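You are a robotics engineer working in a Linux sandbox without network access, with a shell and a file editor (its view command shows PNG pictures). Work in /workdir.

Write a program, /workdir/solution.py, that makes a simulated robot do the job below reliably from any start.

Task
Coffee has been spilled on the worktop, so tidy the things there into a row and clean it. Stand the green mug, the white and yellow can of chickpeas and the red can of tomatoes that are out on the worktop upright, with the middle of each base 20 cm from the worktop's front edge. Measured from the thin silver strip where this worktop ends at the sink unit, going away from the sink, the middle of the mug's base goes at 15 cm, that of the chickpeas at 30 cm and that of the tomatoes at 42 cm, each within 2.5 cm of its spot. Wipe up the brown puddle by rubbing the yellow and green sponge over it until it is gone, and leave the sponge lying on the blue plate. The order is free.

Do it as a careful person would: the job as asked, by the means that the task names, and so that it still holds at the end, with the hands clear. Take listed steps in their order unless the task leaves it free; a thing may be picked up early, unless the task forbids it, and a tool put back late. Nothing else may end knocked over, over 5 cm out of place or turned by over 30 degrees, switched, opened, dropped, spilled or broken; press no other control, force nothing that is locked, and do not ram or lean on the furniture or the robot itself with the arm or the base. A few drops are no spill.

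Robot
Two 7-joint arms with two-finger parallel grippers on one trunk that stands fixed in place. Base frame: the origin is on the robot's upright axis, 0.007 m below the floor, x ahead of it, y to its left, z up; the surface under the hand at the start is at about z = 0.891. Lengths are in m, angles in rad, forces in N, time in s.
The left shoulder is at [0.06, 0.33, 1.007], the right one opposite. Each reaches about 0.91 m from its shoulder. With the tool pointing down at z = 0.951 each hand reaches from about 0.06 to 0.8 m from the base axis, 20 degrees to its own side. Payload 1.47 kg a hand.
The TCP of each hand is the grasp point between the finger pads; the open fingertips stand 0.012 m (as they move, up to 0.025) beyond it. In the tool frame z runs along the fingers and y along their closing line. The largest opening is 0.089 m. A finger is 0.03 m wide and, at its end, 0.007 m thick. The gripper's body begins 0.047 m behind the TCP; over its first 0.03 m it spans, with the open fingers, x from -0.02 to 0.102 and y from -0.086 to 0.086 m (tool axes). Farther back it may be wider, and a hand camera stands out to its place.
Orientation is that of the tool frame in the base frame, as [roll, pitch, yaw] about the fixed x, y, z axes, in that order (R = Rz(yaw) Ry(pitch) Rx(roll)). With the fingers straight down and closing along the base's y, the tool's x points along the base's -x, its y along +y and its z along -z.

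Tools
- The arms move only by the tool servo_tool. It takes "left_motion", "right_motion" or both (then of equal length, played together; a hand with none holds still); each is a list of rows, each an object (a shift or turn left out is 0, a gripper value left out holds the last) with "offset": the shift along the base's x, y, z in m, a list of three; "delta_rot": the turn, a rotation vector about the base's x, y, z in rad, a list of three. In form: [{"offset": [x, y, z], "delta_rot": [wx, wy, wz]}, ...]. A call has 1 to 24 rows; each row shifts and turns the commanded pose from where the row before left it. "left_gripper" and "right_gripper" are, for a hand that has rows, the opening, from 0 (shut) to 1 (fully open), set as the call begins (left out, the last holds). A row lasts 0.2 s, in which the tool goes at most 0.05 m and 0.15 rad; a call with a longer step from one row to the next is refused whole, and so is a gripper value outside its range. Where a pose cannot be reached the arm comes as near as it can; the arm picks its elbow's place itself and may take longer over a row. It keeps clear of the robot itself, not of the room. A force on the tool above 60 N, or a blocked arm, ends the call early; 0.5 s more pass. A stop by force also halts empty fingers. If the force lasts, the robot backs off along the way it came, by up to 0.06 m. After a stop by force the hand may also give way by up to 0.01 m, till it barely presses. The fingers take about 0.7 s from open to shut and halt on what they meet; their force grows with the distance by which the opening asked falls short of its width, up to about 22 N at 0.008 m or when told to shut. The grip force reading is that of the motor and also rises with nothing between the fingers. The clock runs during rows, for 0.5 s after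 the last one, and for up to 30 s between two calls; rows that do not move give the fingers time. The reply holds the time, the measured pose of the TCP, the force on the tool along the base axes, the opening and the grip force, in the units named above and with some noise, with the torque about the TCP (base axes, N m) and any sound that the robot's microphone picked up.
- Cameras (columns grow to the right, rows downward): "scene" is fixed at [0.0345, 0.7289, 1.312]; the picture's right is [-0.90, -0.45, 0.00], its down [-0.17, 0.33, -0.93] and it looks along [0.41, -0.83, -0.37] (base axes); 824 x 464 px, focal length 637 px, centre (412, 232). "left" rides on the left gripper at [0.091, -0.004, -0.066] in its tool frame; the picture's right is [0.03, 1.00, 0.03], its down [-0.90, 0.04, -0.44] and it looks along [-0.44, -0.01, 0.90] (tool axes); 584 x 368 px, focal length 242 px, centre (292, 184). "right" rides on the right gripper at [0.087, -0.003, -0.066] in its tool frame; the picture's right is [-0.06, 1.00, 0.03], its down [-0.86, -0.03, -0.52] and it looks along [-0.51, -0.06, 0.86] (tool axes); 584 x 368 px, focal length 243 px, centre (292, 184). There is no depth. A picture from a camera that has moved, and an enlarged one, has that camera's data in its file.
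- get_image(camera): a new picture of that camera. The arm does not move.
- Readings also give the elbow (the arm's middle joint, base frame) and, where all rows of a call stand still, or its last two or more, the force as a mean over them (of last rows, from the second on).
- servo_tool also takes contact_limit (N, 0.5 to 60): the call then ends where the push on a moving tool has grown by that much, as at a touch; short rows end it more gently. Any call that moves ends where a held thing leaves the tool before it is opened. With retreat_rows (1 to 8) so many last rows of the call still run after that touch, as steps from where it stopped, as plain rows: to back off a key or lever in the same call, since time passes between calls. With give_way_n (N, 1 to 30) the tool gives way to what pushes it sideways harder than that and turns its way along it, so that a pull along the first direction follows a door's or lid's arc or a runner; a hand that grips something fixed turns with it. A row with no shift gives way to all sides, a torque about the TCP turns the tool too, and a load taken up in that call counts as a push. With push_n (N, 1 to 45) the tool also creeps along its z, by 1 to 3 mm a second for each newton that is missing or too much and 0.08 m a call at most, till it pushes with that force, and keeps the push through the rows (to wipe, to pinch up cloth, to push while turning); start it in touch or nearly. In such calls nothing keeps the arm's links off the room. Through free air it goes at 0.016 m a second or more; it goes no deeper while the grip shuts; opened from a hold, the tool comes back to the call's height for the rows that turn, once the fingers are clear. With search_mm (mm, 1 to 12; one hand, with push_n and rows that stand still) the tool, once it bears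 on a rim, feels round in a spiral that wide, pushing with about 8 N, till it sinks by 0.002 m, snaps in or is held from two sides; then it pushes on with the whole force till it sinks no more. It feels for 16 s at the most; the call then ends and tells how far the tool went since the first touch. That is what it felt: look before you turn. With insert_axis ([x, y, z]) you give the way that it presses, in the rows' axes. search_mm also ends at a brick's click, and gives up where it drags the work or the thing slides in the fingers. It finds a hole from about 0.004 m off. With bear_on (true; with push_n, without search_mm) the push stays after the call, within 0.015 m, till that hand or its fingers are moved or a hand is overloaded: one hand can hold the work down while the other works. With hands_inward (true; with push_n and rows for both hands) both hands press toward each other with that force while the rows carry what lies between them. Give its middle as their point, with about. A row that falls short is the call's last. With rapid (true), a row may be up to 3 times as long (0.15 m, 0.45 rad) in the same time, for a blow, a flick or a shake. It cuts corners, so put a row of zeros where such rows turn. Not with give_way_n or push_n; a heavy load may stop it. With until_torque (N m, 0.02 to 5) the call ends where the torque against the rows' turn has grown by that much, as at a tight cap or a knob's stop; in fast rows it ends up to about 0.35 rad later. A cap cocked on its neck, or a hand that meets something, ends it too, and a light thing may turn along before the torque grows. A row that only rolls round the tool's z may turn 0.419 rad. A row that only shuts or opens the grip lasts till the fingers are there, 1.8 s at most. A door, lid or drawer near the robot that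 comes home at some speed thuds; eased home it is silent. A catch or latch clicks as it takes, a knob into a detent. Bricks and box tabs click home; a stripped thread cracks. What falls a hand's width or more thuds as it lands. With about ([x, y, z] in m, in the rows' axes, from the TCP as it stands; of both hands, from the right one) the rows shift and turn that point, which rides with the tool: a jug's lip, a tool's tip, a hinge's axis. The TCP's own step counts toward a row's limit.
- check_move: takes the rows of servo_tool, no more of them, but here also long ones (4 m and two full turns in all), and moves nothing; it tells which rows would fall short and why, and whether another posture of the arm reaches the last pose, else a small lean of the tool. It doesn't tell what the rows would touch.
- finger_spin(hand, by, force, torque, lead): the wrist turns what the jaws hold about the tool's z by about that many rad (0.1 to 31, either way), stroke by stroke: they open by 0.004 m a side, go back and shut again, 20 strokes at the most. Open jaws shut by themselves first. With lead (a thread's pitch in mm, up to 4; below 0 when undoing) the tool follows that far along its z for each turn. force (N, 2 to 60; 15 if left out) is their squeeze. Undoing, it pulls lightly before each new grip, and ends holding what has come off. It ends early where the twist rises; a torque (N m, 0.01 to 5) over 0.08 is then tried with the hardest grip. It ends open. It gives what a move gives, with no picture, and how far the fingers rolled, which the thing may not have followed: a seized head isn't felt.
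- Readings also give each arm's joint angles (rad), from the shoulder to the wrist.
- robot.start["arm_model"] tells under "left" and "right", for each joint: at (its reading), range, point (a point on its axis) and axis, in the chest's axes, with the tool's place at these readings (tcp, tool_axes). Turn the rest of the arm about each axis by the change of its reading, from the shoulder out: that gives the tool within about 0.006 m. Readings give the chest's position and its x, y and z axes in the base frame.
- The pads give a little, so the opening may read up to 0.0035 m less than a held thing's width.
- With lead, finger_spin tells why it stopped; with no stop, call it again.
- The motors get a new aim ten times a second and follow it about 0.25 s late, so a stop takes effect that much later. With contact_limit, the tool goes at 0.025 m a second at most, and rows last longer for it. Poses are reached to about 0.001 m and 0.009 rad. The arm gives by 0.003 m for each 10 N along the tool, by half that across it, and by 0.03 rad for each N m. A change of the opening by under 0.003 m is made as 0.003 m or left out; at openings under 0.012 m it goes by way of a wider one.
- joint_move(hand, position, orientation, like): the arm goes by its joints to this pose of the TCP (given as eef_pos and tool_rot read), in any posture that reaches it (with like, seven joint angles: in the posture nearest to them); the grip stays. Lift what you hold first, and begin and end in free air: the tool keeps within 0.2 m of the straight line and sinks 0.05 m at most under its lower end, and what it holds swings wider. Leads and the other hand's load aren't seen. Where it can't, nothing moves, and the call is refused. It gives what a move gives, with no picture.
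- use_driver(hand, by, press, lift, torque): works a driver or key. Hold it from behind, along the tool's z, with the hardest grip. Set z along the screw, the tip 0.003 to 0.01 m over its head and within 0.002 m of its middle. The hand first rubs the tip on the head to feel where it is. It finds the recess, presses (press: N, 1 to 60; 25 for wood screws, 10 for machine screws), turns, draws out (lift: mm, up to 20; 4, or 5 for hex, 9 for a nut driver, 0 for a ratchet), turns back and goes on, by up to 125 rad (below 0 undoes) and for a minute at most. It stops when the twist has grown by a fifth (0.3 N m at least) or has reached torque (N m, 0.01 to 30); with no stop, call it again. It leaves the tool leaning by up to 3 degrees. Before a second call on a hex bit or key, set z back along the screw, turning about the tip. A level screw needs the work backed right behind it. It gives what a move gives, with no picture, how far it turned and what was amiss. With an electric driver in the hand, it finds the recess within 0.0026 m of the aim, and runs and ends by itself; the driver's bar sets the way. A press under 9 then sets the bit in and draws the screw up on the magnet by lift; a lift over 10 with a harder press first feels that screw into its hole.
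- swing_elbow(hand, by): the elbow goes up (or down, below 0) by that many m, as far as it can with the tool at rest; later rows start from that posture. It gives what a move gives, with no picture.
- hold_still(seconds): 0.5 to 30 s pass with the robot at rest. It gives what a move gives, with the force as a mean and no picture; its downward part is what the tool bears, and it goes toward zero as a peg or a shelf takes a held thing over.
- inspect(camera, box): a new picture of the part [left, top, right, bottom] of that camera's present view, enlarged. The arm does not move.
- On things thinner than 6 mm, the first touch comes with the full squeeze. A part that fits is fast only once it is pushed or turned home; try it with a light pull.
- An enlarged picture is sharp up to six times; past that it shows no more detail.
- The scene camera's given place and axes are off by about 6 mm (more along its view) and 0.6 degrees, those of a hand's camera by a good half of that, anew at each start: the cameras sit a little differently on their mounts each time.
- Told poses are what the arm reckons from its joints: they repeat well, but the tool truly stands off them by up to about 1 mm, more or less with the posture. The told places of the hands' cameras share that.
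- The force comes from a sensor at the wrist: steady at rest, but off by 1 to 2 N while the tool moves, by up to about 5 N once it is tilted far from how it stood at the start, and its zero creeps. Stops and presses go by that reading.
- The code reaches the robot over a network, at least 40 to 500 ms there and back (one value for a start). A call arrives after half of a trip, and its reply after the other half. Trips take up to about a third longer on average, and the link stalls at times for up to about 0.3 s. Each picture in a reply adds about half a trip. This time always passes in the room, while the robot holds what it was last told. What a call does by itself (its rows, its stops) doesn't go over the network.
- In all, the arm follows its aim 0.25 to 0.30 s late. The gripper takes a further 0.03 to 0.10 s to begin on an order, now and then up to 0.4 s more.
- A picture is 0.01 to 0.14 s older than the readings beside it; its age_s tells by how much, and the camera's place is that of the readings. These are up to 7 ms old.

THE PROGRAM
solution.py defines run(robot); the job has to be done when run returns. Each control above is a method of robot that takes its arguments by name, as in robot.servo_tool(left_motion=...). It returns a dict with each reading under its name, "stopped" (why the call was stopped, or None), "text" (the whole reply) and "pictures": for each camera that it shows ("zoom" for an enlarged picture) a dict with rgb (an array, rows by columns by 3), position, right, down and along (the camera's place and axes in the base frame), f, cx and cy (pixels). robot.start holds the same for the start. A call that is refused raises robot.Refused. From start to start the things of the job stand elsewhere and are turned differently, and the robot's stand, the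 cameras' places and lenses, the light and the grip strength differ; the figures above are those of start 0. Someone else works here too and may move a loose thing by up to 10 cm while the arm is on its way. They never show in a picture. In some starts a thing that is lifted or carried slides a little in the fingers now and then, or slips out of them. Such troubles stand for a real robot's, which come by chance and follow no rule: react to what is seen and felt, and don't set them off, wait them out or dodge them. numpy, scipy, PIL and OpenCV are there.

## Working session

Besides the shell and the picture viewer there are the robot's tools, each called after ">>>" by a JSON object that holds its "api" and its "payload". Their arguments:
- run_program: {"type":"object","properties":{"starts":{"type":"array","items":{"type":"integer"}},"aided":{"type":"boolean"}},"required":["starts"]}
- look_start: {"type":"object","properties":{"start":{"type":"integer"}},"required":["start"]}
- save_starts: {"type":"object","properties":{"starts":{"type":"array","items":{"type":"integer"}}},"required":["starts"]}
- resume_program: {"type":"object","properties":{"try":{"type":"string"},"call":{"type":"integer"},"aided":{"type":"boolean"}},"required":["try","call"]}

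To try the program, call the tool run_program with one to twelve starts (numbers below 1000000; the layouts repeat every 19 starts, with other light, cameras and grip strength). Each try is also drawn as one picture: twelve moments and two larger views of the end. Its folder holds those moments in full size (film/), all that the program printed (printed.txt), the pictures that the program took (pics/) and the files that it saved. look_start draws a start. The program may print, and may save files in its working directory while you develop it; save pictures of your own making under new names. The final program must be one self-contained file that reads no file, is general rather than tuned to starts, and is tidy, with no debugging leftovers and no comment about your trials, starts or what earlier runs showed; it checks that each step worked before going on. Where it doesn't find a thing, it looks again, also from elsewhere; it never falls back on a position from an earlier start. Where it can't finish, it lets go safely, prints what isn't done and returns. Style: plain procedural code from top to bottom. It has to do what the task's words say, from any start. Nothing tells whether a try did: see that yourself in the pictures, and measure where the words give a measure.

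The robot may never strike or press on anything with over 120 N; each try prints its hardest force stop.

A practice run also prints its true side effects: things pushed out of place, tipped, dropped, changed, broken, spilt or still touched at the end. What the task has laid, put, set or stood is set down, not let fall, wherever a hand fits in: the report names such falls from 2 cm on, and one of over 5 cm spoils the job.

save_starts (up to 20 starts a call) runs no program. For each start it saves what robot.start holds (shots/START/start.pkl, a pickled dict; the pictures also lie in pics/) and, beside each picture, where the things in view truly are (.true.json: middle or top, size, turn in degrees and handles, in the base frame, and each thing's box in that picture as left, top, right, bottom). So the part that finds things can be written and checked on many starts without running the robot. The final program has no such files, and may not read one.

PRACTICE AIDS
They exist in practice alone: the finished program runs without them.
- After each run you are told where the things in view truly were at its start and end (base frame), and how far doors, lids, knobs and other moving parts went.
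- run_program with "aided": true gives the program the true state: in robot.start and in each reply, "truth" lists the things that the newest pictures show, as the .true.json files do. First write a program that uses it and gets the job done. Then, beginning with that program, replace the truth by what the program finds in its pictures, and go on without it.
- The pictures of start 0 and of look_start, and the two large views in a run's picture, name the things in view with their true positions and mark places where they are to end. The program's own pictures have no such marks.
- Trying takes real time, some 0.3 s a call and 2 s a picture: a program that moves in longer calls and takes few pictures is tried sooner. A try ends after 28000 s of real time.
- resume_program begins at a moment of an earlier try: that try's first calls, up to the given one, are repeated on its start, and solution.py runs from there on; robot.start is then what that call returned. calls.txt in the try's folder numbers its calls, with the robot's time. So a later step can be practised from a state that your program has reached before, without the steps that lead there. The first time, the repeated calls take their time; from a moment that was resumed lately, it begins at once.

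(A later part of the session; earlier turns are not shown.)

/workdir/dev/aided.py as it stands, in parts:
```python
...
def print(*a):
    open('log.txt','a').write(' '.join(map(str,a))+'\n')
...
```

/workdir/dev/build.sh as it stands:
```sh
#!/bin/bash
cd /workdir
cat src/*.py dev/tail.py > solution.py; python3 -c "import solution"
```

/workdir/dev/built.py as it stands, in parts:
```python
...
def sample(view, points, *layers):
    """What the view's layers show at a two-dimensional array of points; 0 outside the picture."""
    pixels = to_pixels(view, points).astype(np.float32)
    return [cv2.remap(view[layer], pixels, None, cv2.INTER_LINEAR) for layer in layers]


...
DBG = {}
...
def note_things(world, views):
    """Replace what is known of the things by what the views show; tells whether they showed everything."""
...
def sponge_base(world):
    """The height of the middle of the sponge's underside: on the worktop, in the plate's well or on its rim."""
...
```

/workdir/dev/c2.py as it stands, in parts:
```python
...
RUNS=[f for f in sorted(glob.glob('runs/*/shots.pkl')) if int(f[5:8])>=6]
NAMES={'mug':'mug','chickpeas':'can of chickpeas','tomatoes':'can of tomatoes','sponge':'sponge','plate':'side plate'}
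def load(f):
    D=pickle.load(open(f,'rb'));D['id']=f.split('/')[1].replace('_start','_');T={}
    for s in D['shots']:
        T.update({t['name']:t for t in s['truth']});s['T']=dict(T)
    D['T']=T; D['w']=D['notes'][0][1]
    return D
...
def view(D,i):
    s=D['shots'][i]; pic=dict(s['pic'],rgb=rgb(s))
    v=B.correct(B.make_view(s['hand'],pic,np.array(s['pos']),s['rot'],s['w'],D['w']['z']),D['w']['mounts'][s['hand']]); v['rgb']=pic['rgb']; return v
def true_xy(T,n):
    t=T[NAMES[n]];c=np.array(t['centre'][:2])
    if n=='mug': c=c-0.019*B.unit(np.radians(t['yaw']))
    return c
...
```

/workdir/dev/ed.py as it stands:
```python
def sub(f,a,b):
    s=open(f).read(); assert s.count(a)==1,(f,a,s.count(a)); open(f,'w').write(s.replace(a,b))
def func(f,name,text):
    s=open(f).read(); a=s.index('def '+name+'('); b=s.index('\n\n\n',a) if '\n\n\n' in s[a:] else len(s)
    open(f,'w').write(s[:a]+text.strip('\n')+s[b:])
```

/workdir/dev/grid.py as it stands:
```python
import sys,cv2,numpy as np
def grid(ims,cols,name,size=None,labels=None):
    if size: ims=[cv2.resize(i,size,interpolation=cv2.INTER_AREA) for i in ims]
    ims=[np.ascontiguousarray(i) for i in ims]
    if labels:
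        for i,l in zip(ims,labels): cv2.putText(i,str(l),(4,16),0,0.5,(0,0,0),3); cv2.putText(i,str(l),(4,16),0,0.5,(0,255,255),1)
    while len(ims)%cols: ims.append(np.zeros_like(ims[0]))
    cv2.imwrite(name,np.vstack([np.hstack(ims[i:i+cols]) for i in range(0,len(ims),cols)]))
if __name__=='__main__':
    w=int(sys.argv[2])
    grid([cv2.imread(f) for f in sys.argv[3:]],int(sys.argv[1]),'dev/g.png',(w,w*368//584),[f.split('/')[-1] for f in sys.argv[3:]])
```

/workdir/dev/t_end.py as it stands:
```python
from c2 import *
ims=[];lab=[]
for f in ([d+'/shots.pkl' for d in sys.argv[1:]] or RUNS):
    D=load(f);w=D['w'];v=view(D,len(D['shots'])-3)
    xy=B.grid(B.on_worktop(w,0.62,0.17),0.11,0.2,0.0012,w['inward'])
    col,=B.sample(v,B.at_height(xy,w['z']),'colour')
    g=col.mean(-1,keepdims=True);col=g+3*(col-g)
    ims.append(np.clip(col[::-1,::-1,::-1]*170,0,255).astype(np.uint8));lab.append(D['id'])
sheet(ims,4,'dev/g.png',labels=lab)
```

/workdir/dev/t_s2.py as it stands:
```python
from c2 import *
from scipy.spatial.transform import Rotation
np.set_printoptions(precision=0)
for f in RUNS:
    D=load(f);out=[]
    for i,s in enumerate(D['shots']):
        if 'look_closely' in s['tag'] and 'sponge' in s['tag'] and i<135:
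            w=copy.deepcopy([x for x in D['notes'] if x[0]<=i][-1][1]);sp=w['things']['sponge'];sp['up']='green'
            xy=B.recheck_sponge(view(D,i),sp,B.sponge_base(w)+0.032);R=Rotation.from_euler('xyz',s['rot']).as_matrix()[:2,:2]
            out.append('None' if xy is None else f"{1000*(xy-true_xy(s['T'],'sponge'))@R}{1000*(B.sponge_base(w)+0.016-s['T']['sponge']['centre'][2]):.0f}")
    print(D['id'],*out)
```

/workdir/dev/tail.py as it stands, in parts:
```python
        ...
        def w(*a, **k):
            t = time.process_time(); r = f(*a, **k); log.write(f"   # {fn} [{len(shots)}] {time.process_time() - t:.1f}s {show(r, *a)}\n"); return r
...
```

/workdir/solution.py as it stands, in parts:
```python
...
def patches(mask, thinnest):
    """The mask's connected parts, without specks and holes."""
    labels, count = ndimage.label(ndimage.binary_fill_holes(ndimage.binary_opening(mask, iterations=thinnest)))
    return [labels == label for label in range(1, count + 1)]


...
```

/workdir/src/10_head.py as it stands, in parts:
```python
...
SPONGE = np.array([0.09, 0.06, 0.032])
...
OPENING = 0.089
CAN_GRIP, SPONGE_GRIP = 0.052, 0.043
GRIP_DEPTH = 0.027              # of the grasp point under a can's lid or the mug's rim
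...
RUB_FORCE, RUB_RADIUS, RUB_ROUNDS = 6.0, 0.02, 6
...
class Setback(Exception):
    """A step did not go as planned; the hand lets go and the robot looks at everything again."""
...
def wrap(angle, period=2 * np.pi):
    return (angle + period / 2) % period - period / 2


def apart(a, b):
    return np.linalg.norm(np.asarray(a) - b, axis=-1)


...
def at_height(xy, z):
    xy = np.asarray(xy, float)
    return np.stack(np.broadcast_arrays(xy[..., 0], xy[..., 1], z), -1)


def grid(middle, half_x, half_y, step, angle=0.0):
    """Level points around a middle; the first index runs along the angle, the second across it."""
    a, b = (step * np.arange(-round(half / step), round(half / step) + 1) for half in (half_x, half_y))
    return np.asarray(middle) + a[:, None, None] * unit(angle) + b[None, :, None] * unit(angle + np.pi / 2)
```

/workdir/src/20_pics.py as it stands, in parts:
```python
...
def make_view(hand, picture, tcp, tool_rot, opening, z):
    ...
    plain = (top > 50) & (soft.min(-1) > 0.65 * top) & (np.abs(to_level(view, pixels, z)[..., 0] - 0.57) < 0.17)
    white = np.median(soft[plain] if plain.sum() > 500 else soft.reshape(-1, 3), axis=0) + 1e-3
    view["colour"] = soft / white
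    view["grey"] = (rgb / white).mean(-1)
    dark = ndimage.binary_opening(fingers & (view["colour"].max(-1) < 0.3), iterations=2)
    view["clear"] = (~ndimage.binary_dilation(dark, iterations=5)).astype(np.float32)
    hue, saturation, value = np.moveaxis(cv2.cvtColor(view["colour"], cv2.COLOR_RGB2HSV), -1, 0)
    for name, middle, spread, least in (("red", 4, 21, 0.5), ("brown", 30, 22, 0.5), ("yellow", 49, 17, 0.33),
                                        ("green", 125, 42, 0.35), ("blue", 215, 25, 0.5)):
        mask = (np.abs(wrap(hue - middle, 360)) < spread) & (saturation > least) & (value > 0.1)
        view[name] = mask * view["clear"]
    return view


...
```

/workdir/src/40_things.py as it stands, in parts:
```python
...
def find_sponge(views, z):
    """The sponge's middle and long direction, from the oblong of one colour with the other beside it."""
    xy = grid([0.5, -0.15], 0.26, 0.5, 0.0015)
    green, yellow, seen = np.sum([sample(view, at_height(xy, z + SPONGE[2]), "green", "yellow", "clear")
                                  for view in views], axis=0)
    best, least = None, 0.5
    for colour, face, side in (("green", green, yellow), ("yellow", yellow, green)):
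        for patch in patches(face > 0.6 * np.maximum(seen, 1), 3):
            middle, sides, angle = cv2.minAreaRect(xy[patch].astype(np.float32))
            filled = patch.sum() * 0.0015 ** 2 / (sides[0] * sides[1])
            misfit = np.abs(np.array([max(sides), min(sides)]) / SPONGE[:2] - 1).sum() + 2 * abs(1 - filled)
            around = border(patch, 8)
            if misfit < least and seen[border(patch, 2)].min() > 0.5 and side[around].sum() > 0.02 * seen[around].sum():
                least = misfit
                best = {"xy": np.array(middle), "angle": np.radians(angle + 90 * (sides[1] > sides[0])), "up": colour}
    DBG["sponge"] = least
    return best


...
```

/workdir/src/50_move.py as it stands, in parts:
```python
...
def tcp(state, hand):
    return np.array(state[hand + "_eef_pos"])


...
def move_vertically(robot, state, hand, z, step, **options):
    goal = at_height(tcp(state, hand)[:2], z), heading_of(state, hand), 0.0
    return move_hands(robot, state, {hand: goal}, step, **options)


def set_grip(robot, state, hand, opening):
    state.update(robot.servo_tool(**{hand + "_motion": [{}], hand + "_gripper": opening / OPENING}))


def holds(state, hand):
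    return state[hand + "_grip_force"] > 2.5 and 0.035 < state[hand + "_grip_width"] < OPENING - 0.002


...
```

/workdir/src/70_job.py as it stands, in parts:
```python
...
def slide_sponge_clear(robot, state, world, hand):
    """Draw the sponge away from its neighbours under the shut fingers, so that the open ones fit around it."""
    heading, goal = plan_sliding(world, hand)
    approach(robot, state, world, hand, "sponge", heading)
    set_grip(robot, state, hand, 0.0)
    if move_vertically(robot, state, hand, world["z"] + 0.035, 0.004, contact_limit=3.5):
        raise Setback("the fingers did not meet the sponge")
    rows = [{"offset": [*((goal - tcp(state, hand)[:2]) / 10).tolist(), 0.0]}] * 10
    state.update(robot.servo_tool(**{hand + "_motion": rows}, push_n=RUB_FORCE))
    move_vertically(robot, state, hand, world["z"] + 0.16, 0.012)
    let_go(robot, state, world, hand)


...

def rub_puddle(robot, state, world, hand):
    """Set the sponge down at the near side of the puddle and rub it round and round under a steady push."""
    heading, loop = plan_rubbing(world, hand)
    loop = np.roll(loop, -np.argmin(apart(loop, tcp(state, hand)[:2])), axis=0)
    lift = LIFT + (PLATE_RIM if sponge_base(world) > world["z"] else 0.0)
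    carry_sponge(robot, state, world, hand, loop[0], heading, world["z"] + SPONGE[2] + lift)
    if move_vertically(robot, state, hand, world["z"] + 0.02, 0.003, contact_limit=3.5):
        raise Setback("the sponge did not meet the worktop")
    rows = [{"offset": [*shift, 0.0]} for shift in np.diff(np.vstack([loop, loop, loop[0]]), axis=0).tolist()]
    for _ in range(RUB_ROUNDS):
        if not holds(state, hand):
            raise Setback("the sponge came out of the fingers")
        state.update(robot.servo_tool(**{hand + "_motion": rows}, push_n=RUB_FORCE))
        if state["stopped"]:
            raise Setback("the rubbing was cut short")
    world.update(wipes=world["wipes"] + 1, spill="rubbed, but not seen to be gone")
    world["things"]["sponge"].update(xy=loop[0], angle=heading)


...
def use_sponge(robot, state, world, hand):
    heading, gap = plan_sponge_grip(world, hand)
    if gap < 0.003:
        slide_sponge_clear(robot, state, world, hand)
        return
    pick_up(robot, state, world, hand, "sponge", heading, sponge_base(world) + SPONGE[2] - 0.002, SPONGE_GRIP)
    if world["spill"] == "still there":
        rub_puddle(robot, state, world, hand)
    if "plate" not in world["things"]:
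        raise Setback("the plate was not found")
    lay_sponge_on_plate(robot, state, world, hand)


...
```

```bash
cd /workdir && sed -i 's/("green", 125, 42, 0.35)/("green", 125, 42, 0.24)/' src/20_pics.py && cat > dev/t_all.py <<'EOF'
from c2 import *
from multiprocessing import Pool
def one(f):
    D=load(f);prev=0;out=[];tops={}
    for k,ww,_ in D['notes'][:14]:
        idx=[i for i in range(prev,k) if 'look_from' in D['shots'][i]['tag']];prev=k
        T=D['shots'][idx[-1]]['T'];w=dict(ww,tops=tops,spill='gone',wipes=0);B.note_things(w,[view(D,i) for i in idx]);th=w['things']
        ref=(lambda n:true_xy(T,n)) if T else (lambda n:ww['things'].get(n,th[n])['xy'])
        out.append([1000*B.apart(th[n]['xy'],ref(n)) if n in th else 99 for n in NAMES]+[abs(np.degrees(B.wrap(th['mug']['angle']-np.radians(T['mug']['yaw'])))) if T and 'mug' in th else 0,100*B.DBG['sponge']])
    return D['id'],np.round(np.max(out,0),1)
for r in Pool(2).map(one,[d+'/shots.pkl' for d in sys.argv[1:]] or RUNS): print(*r)
EOF
OMP_NUM_THREADS=1 python3 dev/t_all.py; python3 dev/t_s2.py | tail -3
```

```text
006_10 [ 2.6  4.4  3.7  2.7  2.   2.  20.7]
006_18 [ 2.6  1.3  0.6  1.8  1.   2.  15.7]
006_4 [ 1.8  2.2  3.   1.7  2.   1.  26.4]
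007_11 [ 2.9  2.7  2.   2.9  1.4  2.  15.8]
007_12 [ 2.8  2.6  2.1 99.   1.4  3.  50. ]
007_14 [ 2.4  1.9  1.8 99.   1.   2.  50. ]
007_15 [ 1.8  2.1  2.9  2.   2.   3.  17.8]
007_17 [ 1.6  2.3  2.4  3.2  2.2  1.  26.9]
007_20 [ 2.1  4.5  1.8  2.3  1.   2.  16.3]
007_21 [ 2.4  2.6  3.4  1.   1.4  1.  18.7]
007_22 [ 2.6  1.4  2.4  1.3  1.4  1.  19.5]
007_24 [ 3.9  2.8  2.1  2.7  2.2  3.  17.1]
007_6 [ 2.9  3.5  1.5  1.6  0.   1.  14.4]
007_7 [ 1.7  3.4  0.7  2.   1.4  2.  35.3]
007_8 [ 3.2  1.3  1.9  2.   2.   2.  14.4]
009_19 [ 2.8  1.7  2.7  8.3  2.   3.  24.3]
009_28 [ 1.8  1.8  3.   7.1  2.2  1.  36. ]
009_32 [ 2.9  1.4  1.7  7.9  1.4  3.  40.6]
009_35 [ 2.1  2.1  3.9 99.   2.2  3.  50. ]
009_28 [ 1. -0.]-1 [1. 0.]-1 [0. 0.]-1 [ 1. -0.]-1 [ 2. -0.]-1 [1. 0.]-1 [ 2. -0.]-1 [0. 1.]-1 [-1.  0.]-1 [ 2. -1.]-2 [3. 0.]-2 [ 1. -2.]-2 [ 2. -0.]-2 [0. 2.]-2 [-1. -0.]-2 [ 1. -2.]-2 [ 2. -0.]-2
009_32 [ 1. -0.]-0 [ 2. -0.]-0 [ 2. -0.]-0 [ 1. -0.]-0 [ 2. -0.]-0 [1. 0.]-0 [ 2. -0.]-0 [-0. -0.]-3 [-0. -0.]-3 [-0.  1.]-3 [-1.  1.]-3 [-1.  1.]-3 [-1.  1.]-3 [-0.  2.]-1 [-5.  1.]-1 [ 2. -2.]-1 [0. 2.]-1 [-5.  1.]-1
009_35 [1. 1.]0 [1. 0.]0 [ 2. -0.]0 [ 2. -0.]0 [ 2. -0.]0 [1. 1.]0 [1. 1.]0 [ 2. -3.]0 [ 7. -1.]0 [0. 3.]0 [-4.  1.]0 [ 2. -2.]0 [ 7. -1.]0
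```

```bash
cd /workdir && cat > dev/t_v.py <<'EOF'
from c2 import *
ims=[];lab=[]
for r,j in (('007_start12',1),('007_start14',1),('009_start35',10),('009_start28',1)):
    D=load(f'runs/{r}/shots.pkl');k=D['notes'][j][0];V=[view(D,i) for i in range(k-6,k)];t=true_xy(D['shots'][k-1]['T'],'sponge')
    P=B.at_height(B.grid(t,0.09,0.09,0.001),D['w']['z']+0.032);S=[B.sample(v,P,'colour','green','clear') for v in V]
    for s in S: ims.append(np.clip(s[0]*(0.4+0.6*s[2][...,None])*170,0,255).astype(np.uint8)[::-1,::-1,::-1])
    g=sum(s[1] for s in S)/np.maximum(sum(s[2] for s in S),1);ims.append(np.dstack([g,g,g>0.6])[::-1,::-1].__mul__(255).astype(np.uint8))
sheet(ims,7,'dev/g.png')
EOF
python3 dev/t_v.py
```

```text
(no output)
```

View /workdir/dev/g.png

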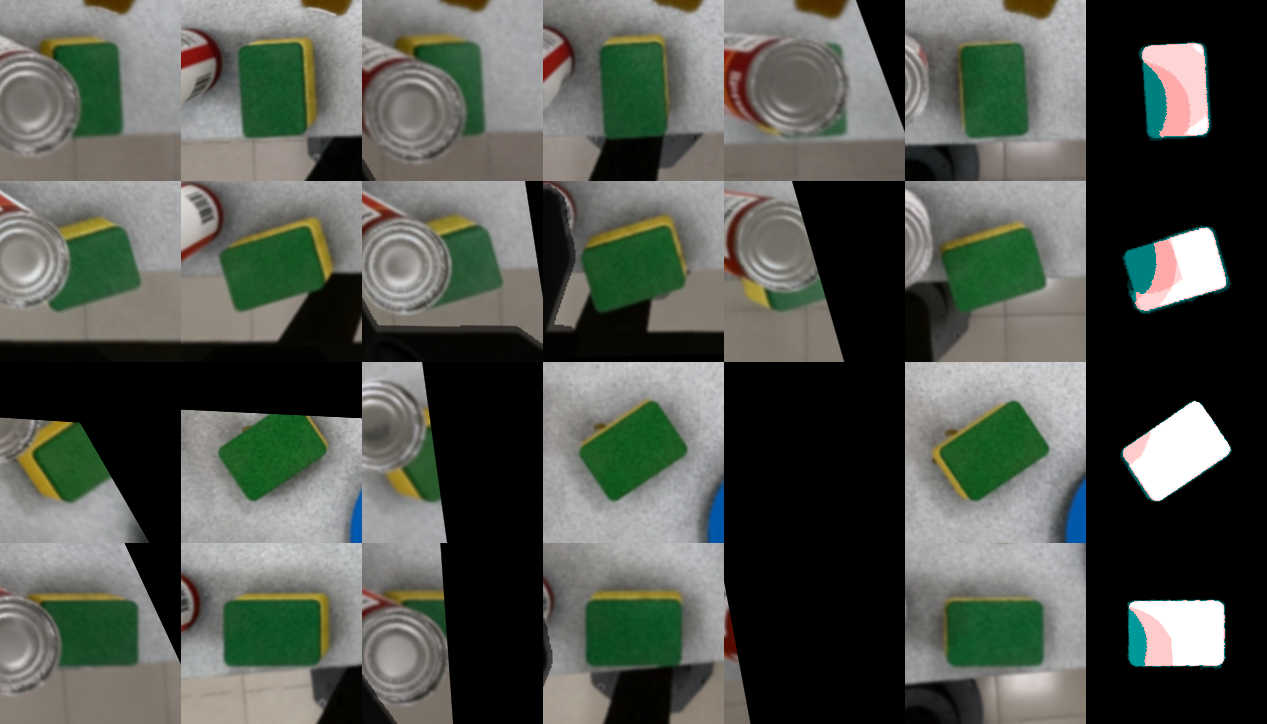

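```bash
cd /workdir && PYTHONPATH=dev python3 - <<'EOF'
from ed import *
sub('src/40_things.py','''        for patch in patches(face > 0.6 * np.maximum(seen, 1), 3):''','''        share = face / np.maximum(seen, 1)
        for patch in patches(share > 0.4, 3) + patches(share > 0.7, 3):''')
EOF
OMP_NUM_THREADS=1 python3 dev/t_all.py; cat src/*.py dev/faults.py dev/tail.py > solution.py && python3 -c "import solution"
```

```text
006_10 [ 2.6  4.4  3.7  2.7  2.   2.  18.5]
006_18 [ 2.6  1.3  0.6  2.   1.   2.  13.1]
006_4 [ 1.8  2.2  3.   2.   2.   1.  26.7]
007_11 [ 2.9  2.7  2.   2.7  1.4  2.  18.8]
007_12 [ 2.8  2.6  2.1  1.8  1.4  3.  15.6]
007_14 [ 2.4  1.9  1.8  3.1  1.   2.  28.1]
007_15 [ 1.8  2.1  2.9  1.6  2.   3.  14.8]
007_17 [ 1.6  2.3  2.4  3.7  2.2  1.  18.6]
007_20 [ 2.1  4.5  1.8  2.3  1.   2.  13.9]
007_21 [ 2.4  2.6  3.4  0.9  1.4  1.  17.9]
007_22 [ 2.6  1.4  2.4  1.4  1.4  1.  16.8]
007_24 [ 3.9  2.8  2.1  2.6  2.2  3.  14.5]
007_6 [ 2.9  3.5  1.5  1.7  0.   1.  13.7]
007_7 [ 1.7  3.4  0.7  2.   1.4  2.  19.3]
007_8 [ 3.2  1.3  1.9  2.1  2.   2.  13.5]
009_19 [ 2.8  1.7  2.7  8.9  2.   3.  17.9]
009_28 [ 1.8  1.8  3.   9.   2.2  1.  29.3]
009_32 [ 2.9  1.4  1.7  7.1  1.4  3.  18.6]
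009_35 [ 2.1  2.1  3.9  1.7  2.2  3.  30.4]
```

>>> {"api": "run_program", "payload": {"starts": [30,36,33,35], "aided": true}}

```text
start 30: the program ran to its end; ended at 805 s after 393 calls; force stops 0; side effects: none; picture: runs/010_start30/film.png
truly, at the start (base frame, m): mug middle [0.371, 0.245, 0.926], turned -88.0 degrees; worktop end top [0.463, 0.114, 0.88], turned -88.0 degrees; can of chickpeas middle [0.376, 0.097, 0.935], turned 66.0 degrees; can of tomatoes middle [0.409, -0.025, 0.934], turned -88.0 degrees; sponge middle [0.417, -0.172, 0.895]; side plate middle [0.471, -0.369, 0.889], turned 68.0 degrees; seasoning dish middle [0.648, 0.068, 0.902], turned -114.0 degrees; kitchen scale tare button middle [0.652, 0.175, 0.898], slid to -0.0 (shut 0.0, open 0.002); cheese bowl middle [0.674, -0.111, 0.912], turned -80.0 degrees; top drawer middle [0.57, 0.068, 0.756], slid to 0.0 (shut 0.0, open 0.466); kitchen scale middle [0.713, 0.255, 0.888], turned -70.0 degrees
truly, at the end (base frame, m): mug middle [0.534, 0.196, 0.926], turned -88.0 degrees; worktop end top [0.463, 0.114, 0.88], turned -88.0 degrees; can of chickpeas middle [0.54, 0.064, 0.935], turned 64.0 degrees; can of tomatoes middle [0.542, -0.055, 0.934], turned -88.0 degrees; sponge middle [0.465, -0.384, 0.902]; side plate middle [0.462, -0.382, 0.889], turned 61.0 degrees; cheese bowl middle [0.674, -0.111, 0.912], turned -80.0 degrees; kitchen scale tare button middle [0.652, 0.175, 0.898], slid to -0.0 (shut 0.0, open 0.002); seasoning dish middle [0.648, 0.068, 0.902], turned -114.0 degrees; kitchen scale middle [0.713, 0.255, 0.888], turned -70.0 degrees
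truly, parts that move: kitchen scale tare button slides from 0 (shut) to 2 (open) mm: -0 at the start, -0 to -0 on the way, -0 at the end; top drawer slides from 0 (shut) to 466 (open) mm: 0 at the start, 0 to 0 on the way, 0 at the end; minus key slides from 0 (shut) to 1 (open) mm: -0 at the start, -0 to -0 on the way, -0 at the end; top pan unit pan drawer slides from 0 (shut) to 466 (open) mm: 0 at the start, 0 to 0 on the way, 0 at the end; power key slides from 0 (shut) to 1 (open) mm: -0 at the start, -0 to -0 on the way, -0 at the end; second drawer slides from 0 (shut) to 466 (open) mm: 0 at the start, 0 to 0 on the way, 0 at the end; middle pan unit pan drawer slides from 0 (shut) to 466 (open) mm: 0 at the start, 0 to 0 on the way, 0 at the end
Looking again: the place of the chickpeas has changed.
stage 1
Looking again: test: hemmed in.
stage 2
Looking again: test: left on puddle.
stage 3
stage 4
Looking again: test: dropped at rim.
stage 5
Looking again: test: dropped at rim.
stage 6
stage 7
Done.

start 36: the program ran to its end; ended at 719 s after 368 calls; force stops 0; side effects: none; picture: runs/010_start36/film.png
truly, at the start (base frame, m): mug middle [0.466, 0.289, 0.951], turned -89.0 degrees; can of chickpeas middle [0.477, 0.155, 0.956], turned 143.0 degrees; can of tomatoes middle [0.465, 0.023, 0.957], turned 99.0 degrees; sponge middle [0.453, -0.106, 0.92]; side plate middle [0.555, -0.304, 0.913], turned 86.0 degrees; cheese bowl middle [0.735, -0.117, 0.936], turned -113.0 degrees
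truly, at the end (base frame, m): mug middle [0.584, 0.276, 0.951], turned -89.0 degrees; worktop end top [0.513, 0.19, 0.903], turned -89.0 degrees; can of chickpeas middle [0.587, 0.144, 0.956], turned 143.0 degrees; can of tomatoes middle [0.591, 0.025, 0.957], turned 99.0 degrees; sponge middle [0.55, -0.303, 0.926]; side plate middle [0.555, -0.305, 0.913], turned 85.0 degrees; kitchen scale tare button middle [0.711, 0.293, 0.922], slid to -0.0 (shut 0.0, open 0.002); cheese bowl middle [0.735, -0.117, 0.936], turned -113.0 degrees; seasoning dish middle [0.763, 0.15, 0.926], turned -84.0 degrees; kitchen scale middle [0.811, 0.312, 0.912], turned -112.0 degrees
truly, parts that move: kitchen scale tare button slides from 0 (shut) to 2 (open) mm: -0 at the start, -0 to -0 on the way, -0 at the end; minus key slides from 0 (shut) to 2 (open) mm: -0 at the start, -0 to -0 on the way, -0 at the end; top drawer slides from 0 (shut) to 475 (open) mm: 0 at the start, 0 to 0 on the way, 0 at the end; second drawer slides from 0 (shut) to 475 (open) mm: 0 at the start, 0 to 0 on the way, 0 at the end; dial turns from 0 (shut) to 355 (open) degrees: 0 at the start, 0 to 0 on the way, 0 at the end; top pan unit pan drawer slides from 0 (shut) to 475 (open) mm: 0 at the start, 0 to 0 on the way, 0 at the end; middle pan unit pan drawer slides from 0 (shut) to 475 (open) mm: 0 at the start, 0 to 0 on the way, 0 at the end; plus key slides from 0 (shut) to 2 (open) mm: -0 at the start, -0 to -0 on the way, -0 at the end
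stage 1
Looking again: test: hemmed in.
stage 2
Looking again: test: left on puddle.
stage 3
stage 4
Looking again: test: dropped at rim.
stage 5
Looking again: test: dropped at rim.
stage 6
Done.

start 33: the program ran to its end; ended at 543 s after 328 calls; force stops 0; side effects: none; picture: runs/010_start33/film.png
truly, at the start (base frame, m): mug middle [0.464, 0.304, 0.938], turned -89.0 degrees; can of chickpeas middle [0.483, 0.088, 0.946], turned -55.0 degrees; can of tomatoes middle [0.461, -0.018, 0.941], turned -89.0 degrees; sponge middle [0.416, -0.121, 0.906]; side plate middle [0.471, -0.398, 0.9], turned 8.0 degrees
truly, at the end (base frame, m): mug middle [0.587, 0.211, 0.938], turned -88.0 degrees; worktop end top [0.517, 0.124, 0.89], turned -89.0 degrees; can of chickpeas middle [0.591, 0.08, 0.946], turned -55.0 degrees; can of tomatoes middle [0.593, -0.04, 0.941], turned -87.0 degrees; sponge middle [0.471, -0.394, 0.913]; side plate middle [0.473, -0.397, 0.9], turned 7.0 degrees; cheese bowl middle [0.768, -0.162, 0.923], turned -87.0 degrees; seasoning dish middle [0.745, 0.087, 0.913], turned -115.0 degrees
truly, parts that move: kitchen scale tare button slides from 0 (shut) to 2 (open) mm: -0 at the start, -0 to -0 on the way, -0 at the end; minus key slides from 0 (shut) to 2 (open) mm: -0 at the start, -0 to -0 on the way, -0 at the end; top drawer slides from 0 (shut) to 475 (open) mm: 0 at the start, 0 to 0 on the way, 0 at the end; plus key slides from 0 (shut) to 2 (open) mm: -0 at the start, -0 to -0 on the way, -0 at the end; second drawer slides from 0 (shut) to 475 (open) mm: 0 at the start, 0 to 0 on the way, 0 at the end; top pan unit pan drawer slides from 0 (shut) to 475 (open) mm: 0 at the start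, 0 to 0 on the way, 0 at the end; heat key slides from 0 (shut) to 2 (open) mm: -0 at the start, -0 to -0 on the way, -0 at the end; middle pan unit pan drawer slides from 0 (shut) to 475 (open) mm: 0 at the start, 0 to 0 on the way, 0 at the end
stage 1
Looking again: test: hemmed in.
stage 2
Looking again: test: left on puddle.
stage 3
stage 4
Looking again: test: dropped at rim.
stage 5
Looking again: test: dropped at rim.
stage 6
Done.

start 35: the program ran to its end; ended at 506 s after 321 calls; force stops 0; side effects: none; picture: runs/010_start35/film.png
truly, at the start (base frame, m): mug middle [0.501, 0.233, 0.951], turned -96.0 degrees; worktop end top [0.509, 0.051, 0.904], turned -96.0 degrees; can of chickpeas middle [0.455, 0.011, 0.957], turned 162.0 degrees; can of tomatoes middle [0.435, -0.082, 0.962], turned -96.0 degrees; sponge middle [0.38, -0.204, 0.92]; side plate middle [0.439, -0.462, 0.914], turned -102.0 degrees; kitchen scale tare button middle [0.711, 0.058, 0.923], slid to -0.0 (shut 0.0, open 0.002)
truly, at the end (base frame, m): mug middle [0.591, 0.129, 0.951], turned -96.0 degrees; worktop end top [0.509, 0.051, 0.904], turned -96.0 degrees; can of chickpeas middle [0.576, -0.005, 0.957], turned 162.0 degrees; can of tomatoes middle [0.564, -0.127, 0.962], turned -95.0 degrees; sponge middle [0.432, -0.445, 0.926]; side plate middle [0.438, -0.457, 0.914], turned -104.0 degrees; seasoning dish middle [0.72, -0.057, 0.927], turned -86.0 degrees; cheese bowl middle [0.772, -0.252, 0.937], turned -100.0 degrees
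truly, parts that move: kitchen scale tare button slides from 0 (shut) to 2 (open) mm: -0 at the start, -0 to -0 on the way, -0 at the end; top drawer slides from 0 (shut) to 475 (open) mm: 0 at the start, 0 to 0 on the way, 0 at the end; minus key slides from 0 (shut) to 2 (open) mm: -0 at the start, -0 to -0 on the way, -0 at the end; plus key slides from 0 (shut) to 2 (open) mm: -0 at the start, -0 to -0 on the way, -0 at the end; heat key slides from 0 (shut) to 2 (open) mm: -0 at the start, -0 to -0 on the way, -0 at the end; second drawer slides from 0 (shut) to 475 (open) mm: 0 at the start, 0 to 0 on the way, 0 at the end; top pan unit pan drawer slides from 0 (shut) to 475 (open) mm: 0 at the start, 0 to 0 on the way, 0 at the end; power key slides from 0 (shut) to 2 (open) mm: -0 at the start, -0 to -0 on the way, -0 at the end
stage 1
Looking again: test: hemmed in.
stage 2
Looking again: test: left on puddle.
stage 3
stage 4
Looking again: test: dropped at rim.
stage 5
Looking again: test: dropped at rim.
stage 6
Done.
```

```bash
cd /workdir && python3 dev/score.py runs/010_* | grep -v '^==' | cut -c1-330; grep -E 'sponge' runs/010_start30/log.txt | grep -v -E '# (look_cl|find_pl)' | sed 's/use_sponge\///; s/lay_sponge_on_plate\///; s/rub_puddle\///; s/mug.*sponge/sp/' | cut -c1-150 | tail -n 62 | grep -v -E 'pick_up/(approach|move)'; python3 dev/t_end.py runs/010_*
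```

```text
  stains [[None, 1.01, 1.06], [None, 0.861, 0.914], [None, 0.007, 0.008]] found YYYYYYYYYYYYY cal (2463, 1482) dz 0.3 edge 0.59 strip 0.80
  z -1.1 s 0.980 corner [-2.   1.1] end mug [-3.4  1.3] t0 chi [-2.2  2.7] t0 tom [-3.2  0.5] t0 sp [ 3. -2.]
  tops -5.6 -6.2 -7.2 close m1.6 m2.4 c2.8 c3.1 t0.8 t0.8 s2.0 s2.7 s1.5 s0.9 s2.3 s1.6 s2.9 s2.2 s3.2 s3.7 s3.1 s2.9 s12.0 s17.2 s1.8 s2.6
  stains [[0.053, 0.041, 0.038], [0.003, 0.005, 0.004]] found YYYYYYYYYYY cal (2172, 1869) dz 0.7 edge 0.41 strip 0.60
  z 0.1 s 1.000 corner [-1.8 -0.8] end mug [-4.8  1.2] t0 chi [-4.7  3.2] t0 tom [-4.7  3.1] t0 sp [-2.  3.]
  tops -6.2 -3.9 -6.2 close m1.8 m1.3 c2.2 c0.8 t1.6 t1.3 s1.9 s2.3 s1.7 s0.6 s1.2 s1.0 s1.5 s1.4 s2.1 s3.3 s1.5 s1.3 s1.5
  stains [[0.01, 0.018, 0.018], [0.01, 0.018, 0.018]] found YYYYYYYYYYY cal (1889, 1774) dz 0.9 edge 0.55 strip 0.64
  z -0.9 s 1.000 corner [0.3 1.4] end mug [-5.1  3.4] t0 chi [-1.3  2.5] t0 tom [1.3 3.3] t0 sp [-6. 12.]
  tops -5.3 -6.7 -5.4 close m1.1 m3.1 c2.3 c1.4 t1.9 t1.5 s1.1 s1.2 s1.5 s1.0 s0.9 s1.6 s2.1 s2.0 s2.0 s3.6 s2.4 s2.8 s11.9 s15.2
  stains [[None, None, None], [None, None, None, None, None, None], [None, None, None, None, None, None], [None, 0.005, 0.004]] found YYYYYYYYYYYYY cal (1364, 1570) dz 0.3 edge 0.75 strip 0.77
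  z 0.6 s 1.000 corner [-0.1  0.6] end mug [-3.7  2.5] t0 chi [-2.7  3.2] t0 tom [-3.7  5.1] t0 sp [-5.  2.]
  tops -4.2 -4.4 -3.5 close m0.5 m1.4 c1.7 c1.5 t1.2 t1.2 s0.5 s1.4 s2.2 s1.0 s1.8 s1.2 s2.1 s0.6 s1.8 s2.6 s7.5 s3.1 s6.2
   # note_things [85] 0.6s True sp [ 0.4917 -0.2497] 0.30 plate [ 0.472 -0.368] 0.63 stains None
515.7 pick_up/pick_up r [0.4972, -0.2544, 0.9216] 0.00 F[-0.8, 0.0, -0.3] w 0.0887 0.0 
517.2 pick_up/pick_up/set_grip r [0.4971, -0.2543, 0.9222] 0.00 F[-0.9, 0.3, 1.2] w 0.0452 5.4 
519.6 rub_puddle/carry_sponge/carry/move_vertically r [0.4972, -0.254, 0.9481] -0.00 F[-1.1, 0.3, -0.7] w 0.0452 4.9 
524.0 rub_puddle/carry_sponge/carry/move r [0.5195, -0.2134, 0.9479] 2.31 F[-0.7, 0.1, -0.3] w 0.0448 4.8 
527.5 rub_puddle/move_vertically r [0.5197, -0.2132, 0.9182] 2.31 F[-0.9, 0.1, 2.3] w 0.0452 5.7 stopped in row 13 (right hand): TOUCH
532.6 rub_puddle r [0.5192, -0.2121, 0.9099] 2.31 F[-1.4, 2.3, 4.1] w 0.0452 5.0 
537.5 rub_puddle r [0.5191, -0.2115, 0.9065] 2.31 F[-1.7, 2.6, 5.2] w 0.0452 5.6 
542.5 rub_puddle r [0.5192, -0.2111, 0.9053] 2.31 F[-1.9, 2.8, 5.5] w 0.0452 5.6 
547.5 rub_puddle r [0.5189, -0.2113, 0.9052] 2.31 F[-2.0, 3.2, 5.8] w 0.0452 5.2 
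552.5 rub_puddle r [0.5193, -0.211, 0.9047] 2.31 F[-2.0, 3.0, 6.0] w 0.0452 5.4 
557.5 rub_puddle r [0.519, -0.2111, 0.9051] 2.31 F[-1.5, 3.1, 5.7] w 0.0452 5.4 
560.2 carry/move_vertically r [0.5188, -0.2133, 0.9455] 2.31 F[-0.9, 0.2, -0.4] w 0.0452 4.8 
564.2 carry/move r [0.496, -0.2839, 0.9486] 2.31 F[-1.1, 0.0, -0.8] w 0.0448 4.6 
565.7 set_grip r [0.4961, -0.2842, 0.9486] 2.31 F[-1.1, 0.4, -0.2] w 0.0887 0.1 
   # note_things [93] 0.9s True sp [ 0.503  -0.2681] 0.33 plate [ 0.472 -0.368] 0.63 stains [None, 1.0099722146987915, 1.0598076581954956]
610.8 pick_up/pick_up r [0.5155, -0.282, 0.9253] -0.85 F[-0.7, 0.0, -0.5] w 0.0887 0.0 
613.1 pick_up/pick_up/set_grip r [0.5156, -0.2826, 0.9253] -0.85 F[-0.3, 1.0, 0.6] w 0.0452 6.7 
615.5 rub_puddle/carry_sponge/carry/move_vertically r [0.5147, -0.283, 0.9472] -0.85 F[-1.1, 0.3, -0.9] w 0.0448 5.7 
621.0 rub_puddle/carry_sponge/carry/move r [0.5199, -0.2134, 0.9475] 2.31 F[-0.8, 0.3, -0.8] w 0.0448 6.2 
625.0 rub_puddle/move_vertically r [0.5195, -0.2133, 0.9128] 2.31 F[-1.2, 1.0, 1.2] w 0.0452 6.2 stopped in row 15 (right hand): TOUCH
630.0 rub_puddle r [0.5193, -0.2113, 0.9029] 2.32 F[-3.7, 3.7, 7.1] w 0.0452 6.9 
635.0 rub_puddle r [0.5197, -0.2111, 0.9029] 2.32 F[-3.7, 3.8, 7.2] w 0.0452 6.6 
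640.0 rub_puddle r [0.5197, -0.2112, 0.903] 2.32 F[-3.3, 4.0, 7.1] w 0.0452 6.8 
645.0 rub_puddle r [0.5194, -0.2116, 0.9029] 2.32 F[-4.0, 3.7, 7.4] w 0.0452 7.0 
649.9 rub_puddle r [0.5197, -0.2109, 0.9029] 2.32 F[-4.1, 4.5, 8.3] w 0.0452 7.2 
654.9 rub_puddle r [0.5201, -0.2115, 0.9029] 2.32 F[-3.3, 4.3, 6.8] w 0.0452 6.9 
657.5 lay_sponge_on_plate/carry_sponge/carry/move_vertically r [0.5194, -0.214, 0.9354] 2.31 F[-1.2, 0.3, -0.8] w 0.0452 6.0 
665.0 lay_sponge_on_plate/carry_sponge/carry/move r [0.4701, -0.369, 0.9401] 2.31 F[-1.4, 0.3, -1.2] w 0.0448 6.1 
668.4 lay_sponge_on_plate/carry_sponge/carry/move_vertically r [0.4703, -0.3685, 0.9402] 2.31 F[-1.4, 0.4, -1.2] w 0.0448 6.2 
669.9 lay_sponge_on_plate/carry_sponge/carry/move r [0.4621, -0.3825, 0.94] 2.31 F[-1.4, 0.5, -1.1] w 0.0448 6.0 
675.3 lay_sponge_on_plate/let_go/move_vertically r [0.4629, -0.3815, 0.9158] 2.31 F[-1.2, 1.0, 0.8] w 0.0452 6.6 stopped in row 11 (right hand): TOUCH
676.9 lay_sponge_on_plate/let_go/set_grip r [0.4624, -0.3824, 0.9151] 2.31 F[-1.3, 0.3, -0.9] w 0.0884 0.1 
680.1 lay_sponge_on_plate/let_go/move_vertically r [0.4619, -0.3826, 1.0393] 2.31 F[-1.2, 0.3, -1.2] w 0.0884 0.1 
   # note_things [104] 0.9s True sp [ 0.4744 -0.3915] 0.09 plate [ 0.462 -0.382] 0.77 stains [None, 0.8607870936393738, 0.9141648411750793]
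718.8 pick_up/pick_up r [0.4717, -0.3897, 0.9151] 2.40 F[-1.3, 0.1, -0.9] w 0.0884 0.1 
720.5 pick_up/pick_up/set_grip r [0.4726, -0.3898, 0.9174] 2.40 F[-1.2, 0.2, 2.1] w 0.0455 7.7 
723.1 rub_puddle/carry_sponge/carry/move_vertically r [0.4729, -0.3898, 0.9465] 2.40 F[-1.3, -0.2, -1.6] w 0.0452 6.3 
731.0 rub_puddle/carry_sponge/carry/move r [0.5136, -0.2163, 0.9482] 2.32 F[-1.4, 0.1, -1.3] w 0.0452 6.6 
734.9 rub_puddle/move_vertically r [0.5142, -0.2164, 0.9133] 2.32 F[-1.2, 0.0, 0.0] w 0.0455 7.5 stopped in row 14 (right hand): TOUCH
739.9 rub_puddle r [0.5137, -0.2138, 0.9071] 2.31 F[-4.4, 3.0, 6.8] w 0.0461 8.0 
744.8 rub_puddle r [0.5139, -0.2139, 0.9062] 2.31 F[-4.5, 3.5, 6.5] w 0.0461 8.9 
749.7 rub_puddle r [0.5142, -0.2135, 0.9052] 2.31 F[-4.6, 3.4, 6.8] w 0.0461 8.1 
754.6 rub_puddle r [0.5139, -0.2138, 0.9045] 2.31 F[-4.1, 3.5, 6.6] w 0.0461 8.0 
759.6 rub_puddle r [0.5136, -0.2139, 0.9039] 2.31 F[-4.3, 3.7, 7.0] w 0.0461 7.5 
764.6 rub_puddle r [0.514, -0.2135, 0.9031] 2.31 F[-4.4, 3.4, 7.2] w 0.0461 8.2 
767.3 lay_sponge_on_plate/carry_sponge/carry/move_vertically r [0.5139, -0.2166, 0.9353] 2.31 F[-1.6, 0.0, -1.4] w 0.0455 7.5 
775.0 lay_sponge_on_plate/carry_sponge/carry/move r [0.4628, -0.3825, 0.9402] 2.31 F[-1.2, 0.0, -1.4] w 0.0455 7.0 
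780.5 lay_sponge_on_plate/let_go/move_vertically r [0.4637, -0.3823, 0.9145] 2.31 F[-1.0, 0.1, 0.0] w 0.0455 7.4 stopped in row 12 (right hand): TOUCH
782.1 lay_sponge_on_plate/let_go/set_grip r [0.4631, -0.3823, 0.9144] 2.31 F[-1.6, 0.3, -1.2] w 0.0887 0.0 
785.2 lay_sponge_on_plate/let_go/move_vertically r [0.4632, -0.3826, 1.0381] 2.31 F[-1.4, 0.0, -1.4] w 0.0887 0.1 
   # note_things [113] 0.8s True sp [ 0.4648 -0.3846] 0.11 plate [ 0.462 -0.382] 0.77 stains [None, 0.00713728740811348, 0.008344256319105625]
```

View /workdir/dev/g.png

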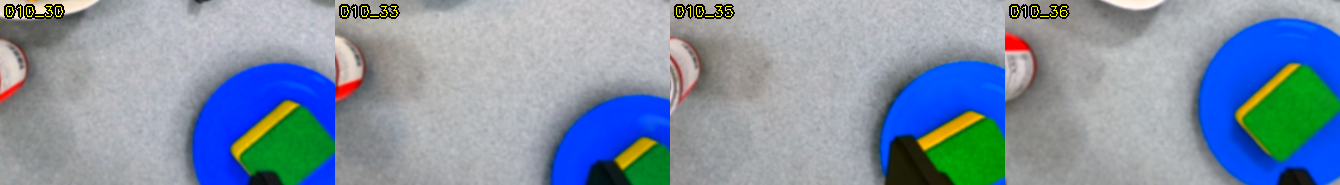

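```bash
cd /workdir && cat > dev/rubs.py <<'EOF'
import sys,re,pickle
for d in sys.argv[1:]:
    z=pickle.load(open(d+'/shots.pkl','rb'))['notes'][0][1]['z']
    L=[l for l in open(d+'/log.txt') if re.search(r'rub_puddle r ',l)]
    N=[[float(x) for x in re.findall(r'-?\d+\.\d+',l)] for l in L]
    print(d[5:],[round(1000*(n[3]-z),1) for n in N],'Fz',[n[7] for n in N][::3],'w',[(n[8],n[9]) for n in N][::6])
EOF
python3 dev/rubs.py runs/00[67]_* runs/010_*
```

```text
006_start10 [np.float64(29.8), np.float64(29.7), np.float64(29.6), np.float64(29.4), np.float64(29.3), np.float64(29.2)] Fz [5.0, 4.5] w [(0.0447, 8.1)]
006_start18 [np.float64(31.0), np.float64(30.9), np.float64(30.9), np.float64(30.8), np.float64(30.7), np.float64(30.7)] Fz [5.3, 4.7] w [(0.0456, 8.3)]
006_start4 [np.float64(29.5), np.float64(29.0), np.float64(29.1), np.float64(28.6), np.float64(28.8), np.float64(28.7)] Fz [4.8, 5.1] w [(0.0464, 8.3)]
007_start11 [np.float64(30.3), np.float64(29.8), np.float64(29.9), np.float64(29.5), np.float64(29.5), np.float64(29.7)] Fz [5.0, 5.4] w [(0.0456, 7.7)]
007_start12 [np.float64(29.6), np.float64(29.3), np.float64(28.9), np.float64(28.8), np.float64(28.5), np.float64(28.6)] Fz [5.0, 4.5] w [(0.0465, 7.8)]
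007_start14 [np.float64(30.3), np.float64(30.0), np.float64(29.8), np.float64(30.0), np.float64(30.0), np.float64(29.8)] Fz [5.2, 5.2] w [(0.0459, 8.5)]
007_start15 [np.float64(30.5), np.float64(29.8), np.float64(29.7), np.float64(29.7), np.float64(29.9), np.float64(29.6)] Fz [5.1, 5.0] w [(0.0449, 8.9)]
007_start17 [np.float64(28.9), np.float64(28.4), np.float64(28.4), np.float64(27.7), np.float64(27.6), np.float64(27.7)] Fz [4.9, 4.8] w [(0.046, 8.1)]
007_start20 [np.float64(30.7), np.float64(30.3), np.float64(30.5), np.float64(30.3), np.float64(30.0), np.float64(30.2)] Fz [4.8, 5.3] w [(0.0452, 8.2)]
007_start21 [np.float64(29.8), np.float64(29.3), np.float64(29.3), np.float64(29.2), np.float64(29.1), np.float64(29.0)] Fz [5.0, 4.8] w [(0.0468, 8.0)]
007_start22 [np.float64(29.9), np.float64(29.4), np.float64(29.5), np.float64(29.5), np.float64(29.1), np.float64(29.0)] Fz [4.8, 4.4] w [(0.0452, 8.4)]
007_start24 [np.float64(30.2), np.float64(29.7), np.float64(29.7), np.float64(29.5), np.float64(29.5), np.float64(29.6)] Fz [4.4, 5.4] w [(0.0448, 8.5)]
007_start6 [np.float64(29.8), np.float64(29.3), np.float64(28.6), np.float64(28.2), np.float64(27.7), np.float64(27.9)] Fz [5.0, 4.9] w [(0.0448, 7.8)]
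007_start7 [np.float64(30.7), np.float64(30.5), np.float64(30.3), np.float64(30.5), np.float64(30.6), np.float64(30.3)] Fz [5.2, 4.8] w [(0.0448, 8.9)]
007_start8 [np.float64(28.8), np.float64(27.8), np.float64(27.1), np.float64(26.9), np.float64(27.0), np.float64(26.7)] Fz [4.1, 4.8] w [(0.0456, 8.2)]
010_start30 [np.float64(31.0), np.float64(27.6), np.float64(26.4), np.float64(26.3), np.float64(25.8), np.float64(26.2), np.float64(24.0), np.float64(24.0), np.float64(24.1), np.float64(24.0), np.float64(24.0), np.float64(24.0), np.float64(28.2), np.float64(27.3), np.float64(26.3), np.float64(25.6), np.float64(25.0), np.float64(24.2)] Fz [4.1, 5.8, 7.1, 7.4, 6.8, 6.6] w [(0.0452, 5.0), (0.0452, 6.9), (0.0461, 8.0)]
010_start33 [np.float64(32.5), np.float64(30.6), np.float64(29.7), np.float64(28.9), np.float64(28.4), np.float64(28.4), np.float64(25.1), np.float64(24.4), np.float64(24.4), np.float64(24.3), np.float64(24.3), np.float64(24.3)] Fz [5.1, 5.8, 6.1, 6.9] w [(0.0452, 7.6), (0.0455, 8.1)]
010_start35 [np.float64(31.3), np.float64(28.9), np.float64(28.4), np.float64(27.9), np.float64(27.5), np.float64(27.6)] Fz [5.0, 5.8] w [(0.0451, 7.6)]
010_start36 [np.float64(30.2), np.float64(28.7), np.float64(27.9), np.float64(27.8), np.float64(27.9), np.float64(27.5)] Fz [6.1, 6.7] w [(0.0447, 7.7)]
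```

```bash
cd /workdir && PYTHONPATH=dev python3 - <<'EOF'
from ed import *
sub('src/10_head.py','CAN_GRIP, SPONGE_GRIP = 0.052, 0.043','CAN_GRIP, SPONGE_GRIP = 0.052, 0.036')
sub('src/50_move.py','0.035 < state[hand + "_grip_width"]','SPONGE_GRIP - 0.005 < state[hand + "_grip_width"]')
sub('src/70_job.py','sponge_base(world) + SPONGE[2] - 0.002, SPONGE_GRIP','sponge_base(world) + SPONGE[2], SPONGE_GRIP')
sub('src/70_job.py','''def rub_puddle(''','''def renew_sponge_grip(robot, state, world, hand):
    """Let the sponge settle flat on the worktop and take it again, with the fingertips well off the surface."""
    set_grip(robot, state, hand, SPONGE[1] + 0.008)
    move_vertically(robot, state, hand, world["z"] + SPONGE[2], 0.004)
    set_grip(robot, state, hand, SPONGE_GRIP)


def rub_puddle(''')
sub('src/70_job.py','''    if move_vertically(robot, state, hand, world["z"] + 0.02, 0.003, contact_limit=3.5):''','''    push = RUB_FORCE + float(np.clip(state[hand + "_wrist_force"][2], -2, 2))
    if move_vertically(robot, state, hand, world["z"] + 0.02, 0.003, contact_limit=3.5):''')
sub('src/70_job.py','''rows}, push_n=RUB_FORCE))
        if state["stopped"]:
            raise Setback("the rubbing was cut short")
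''','''rows}, push_n=push))
        if state["stopped"]:
            raise Setback("the rubbing was cut short")
        if abs(tcp(state, hand)[2] - world["z"] - SPONGE[2]) > 0.005:
            renew_sponge_grip(robot, state, world, hand)
''')
EOF
bash dev/build.sh
```

```text
(no output)
```

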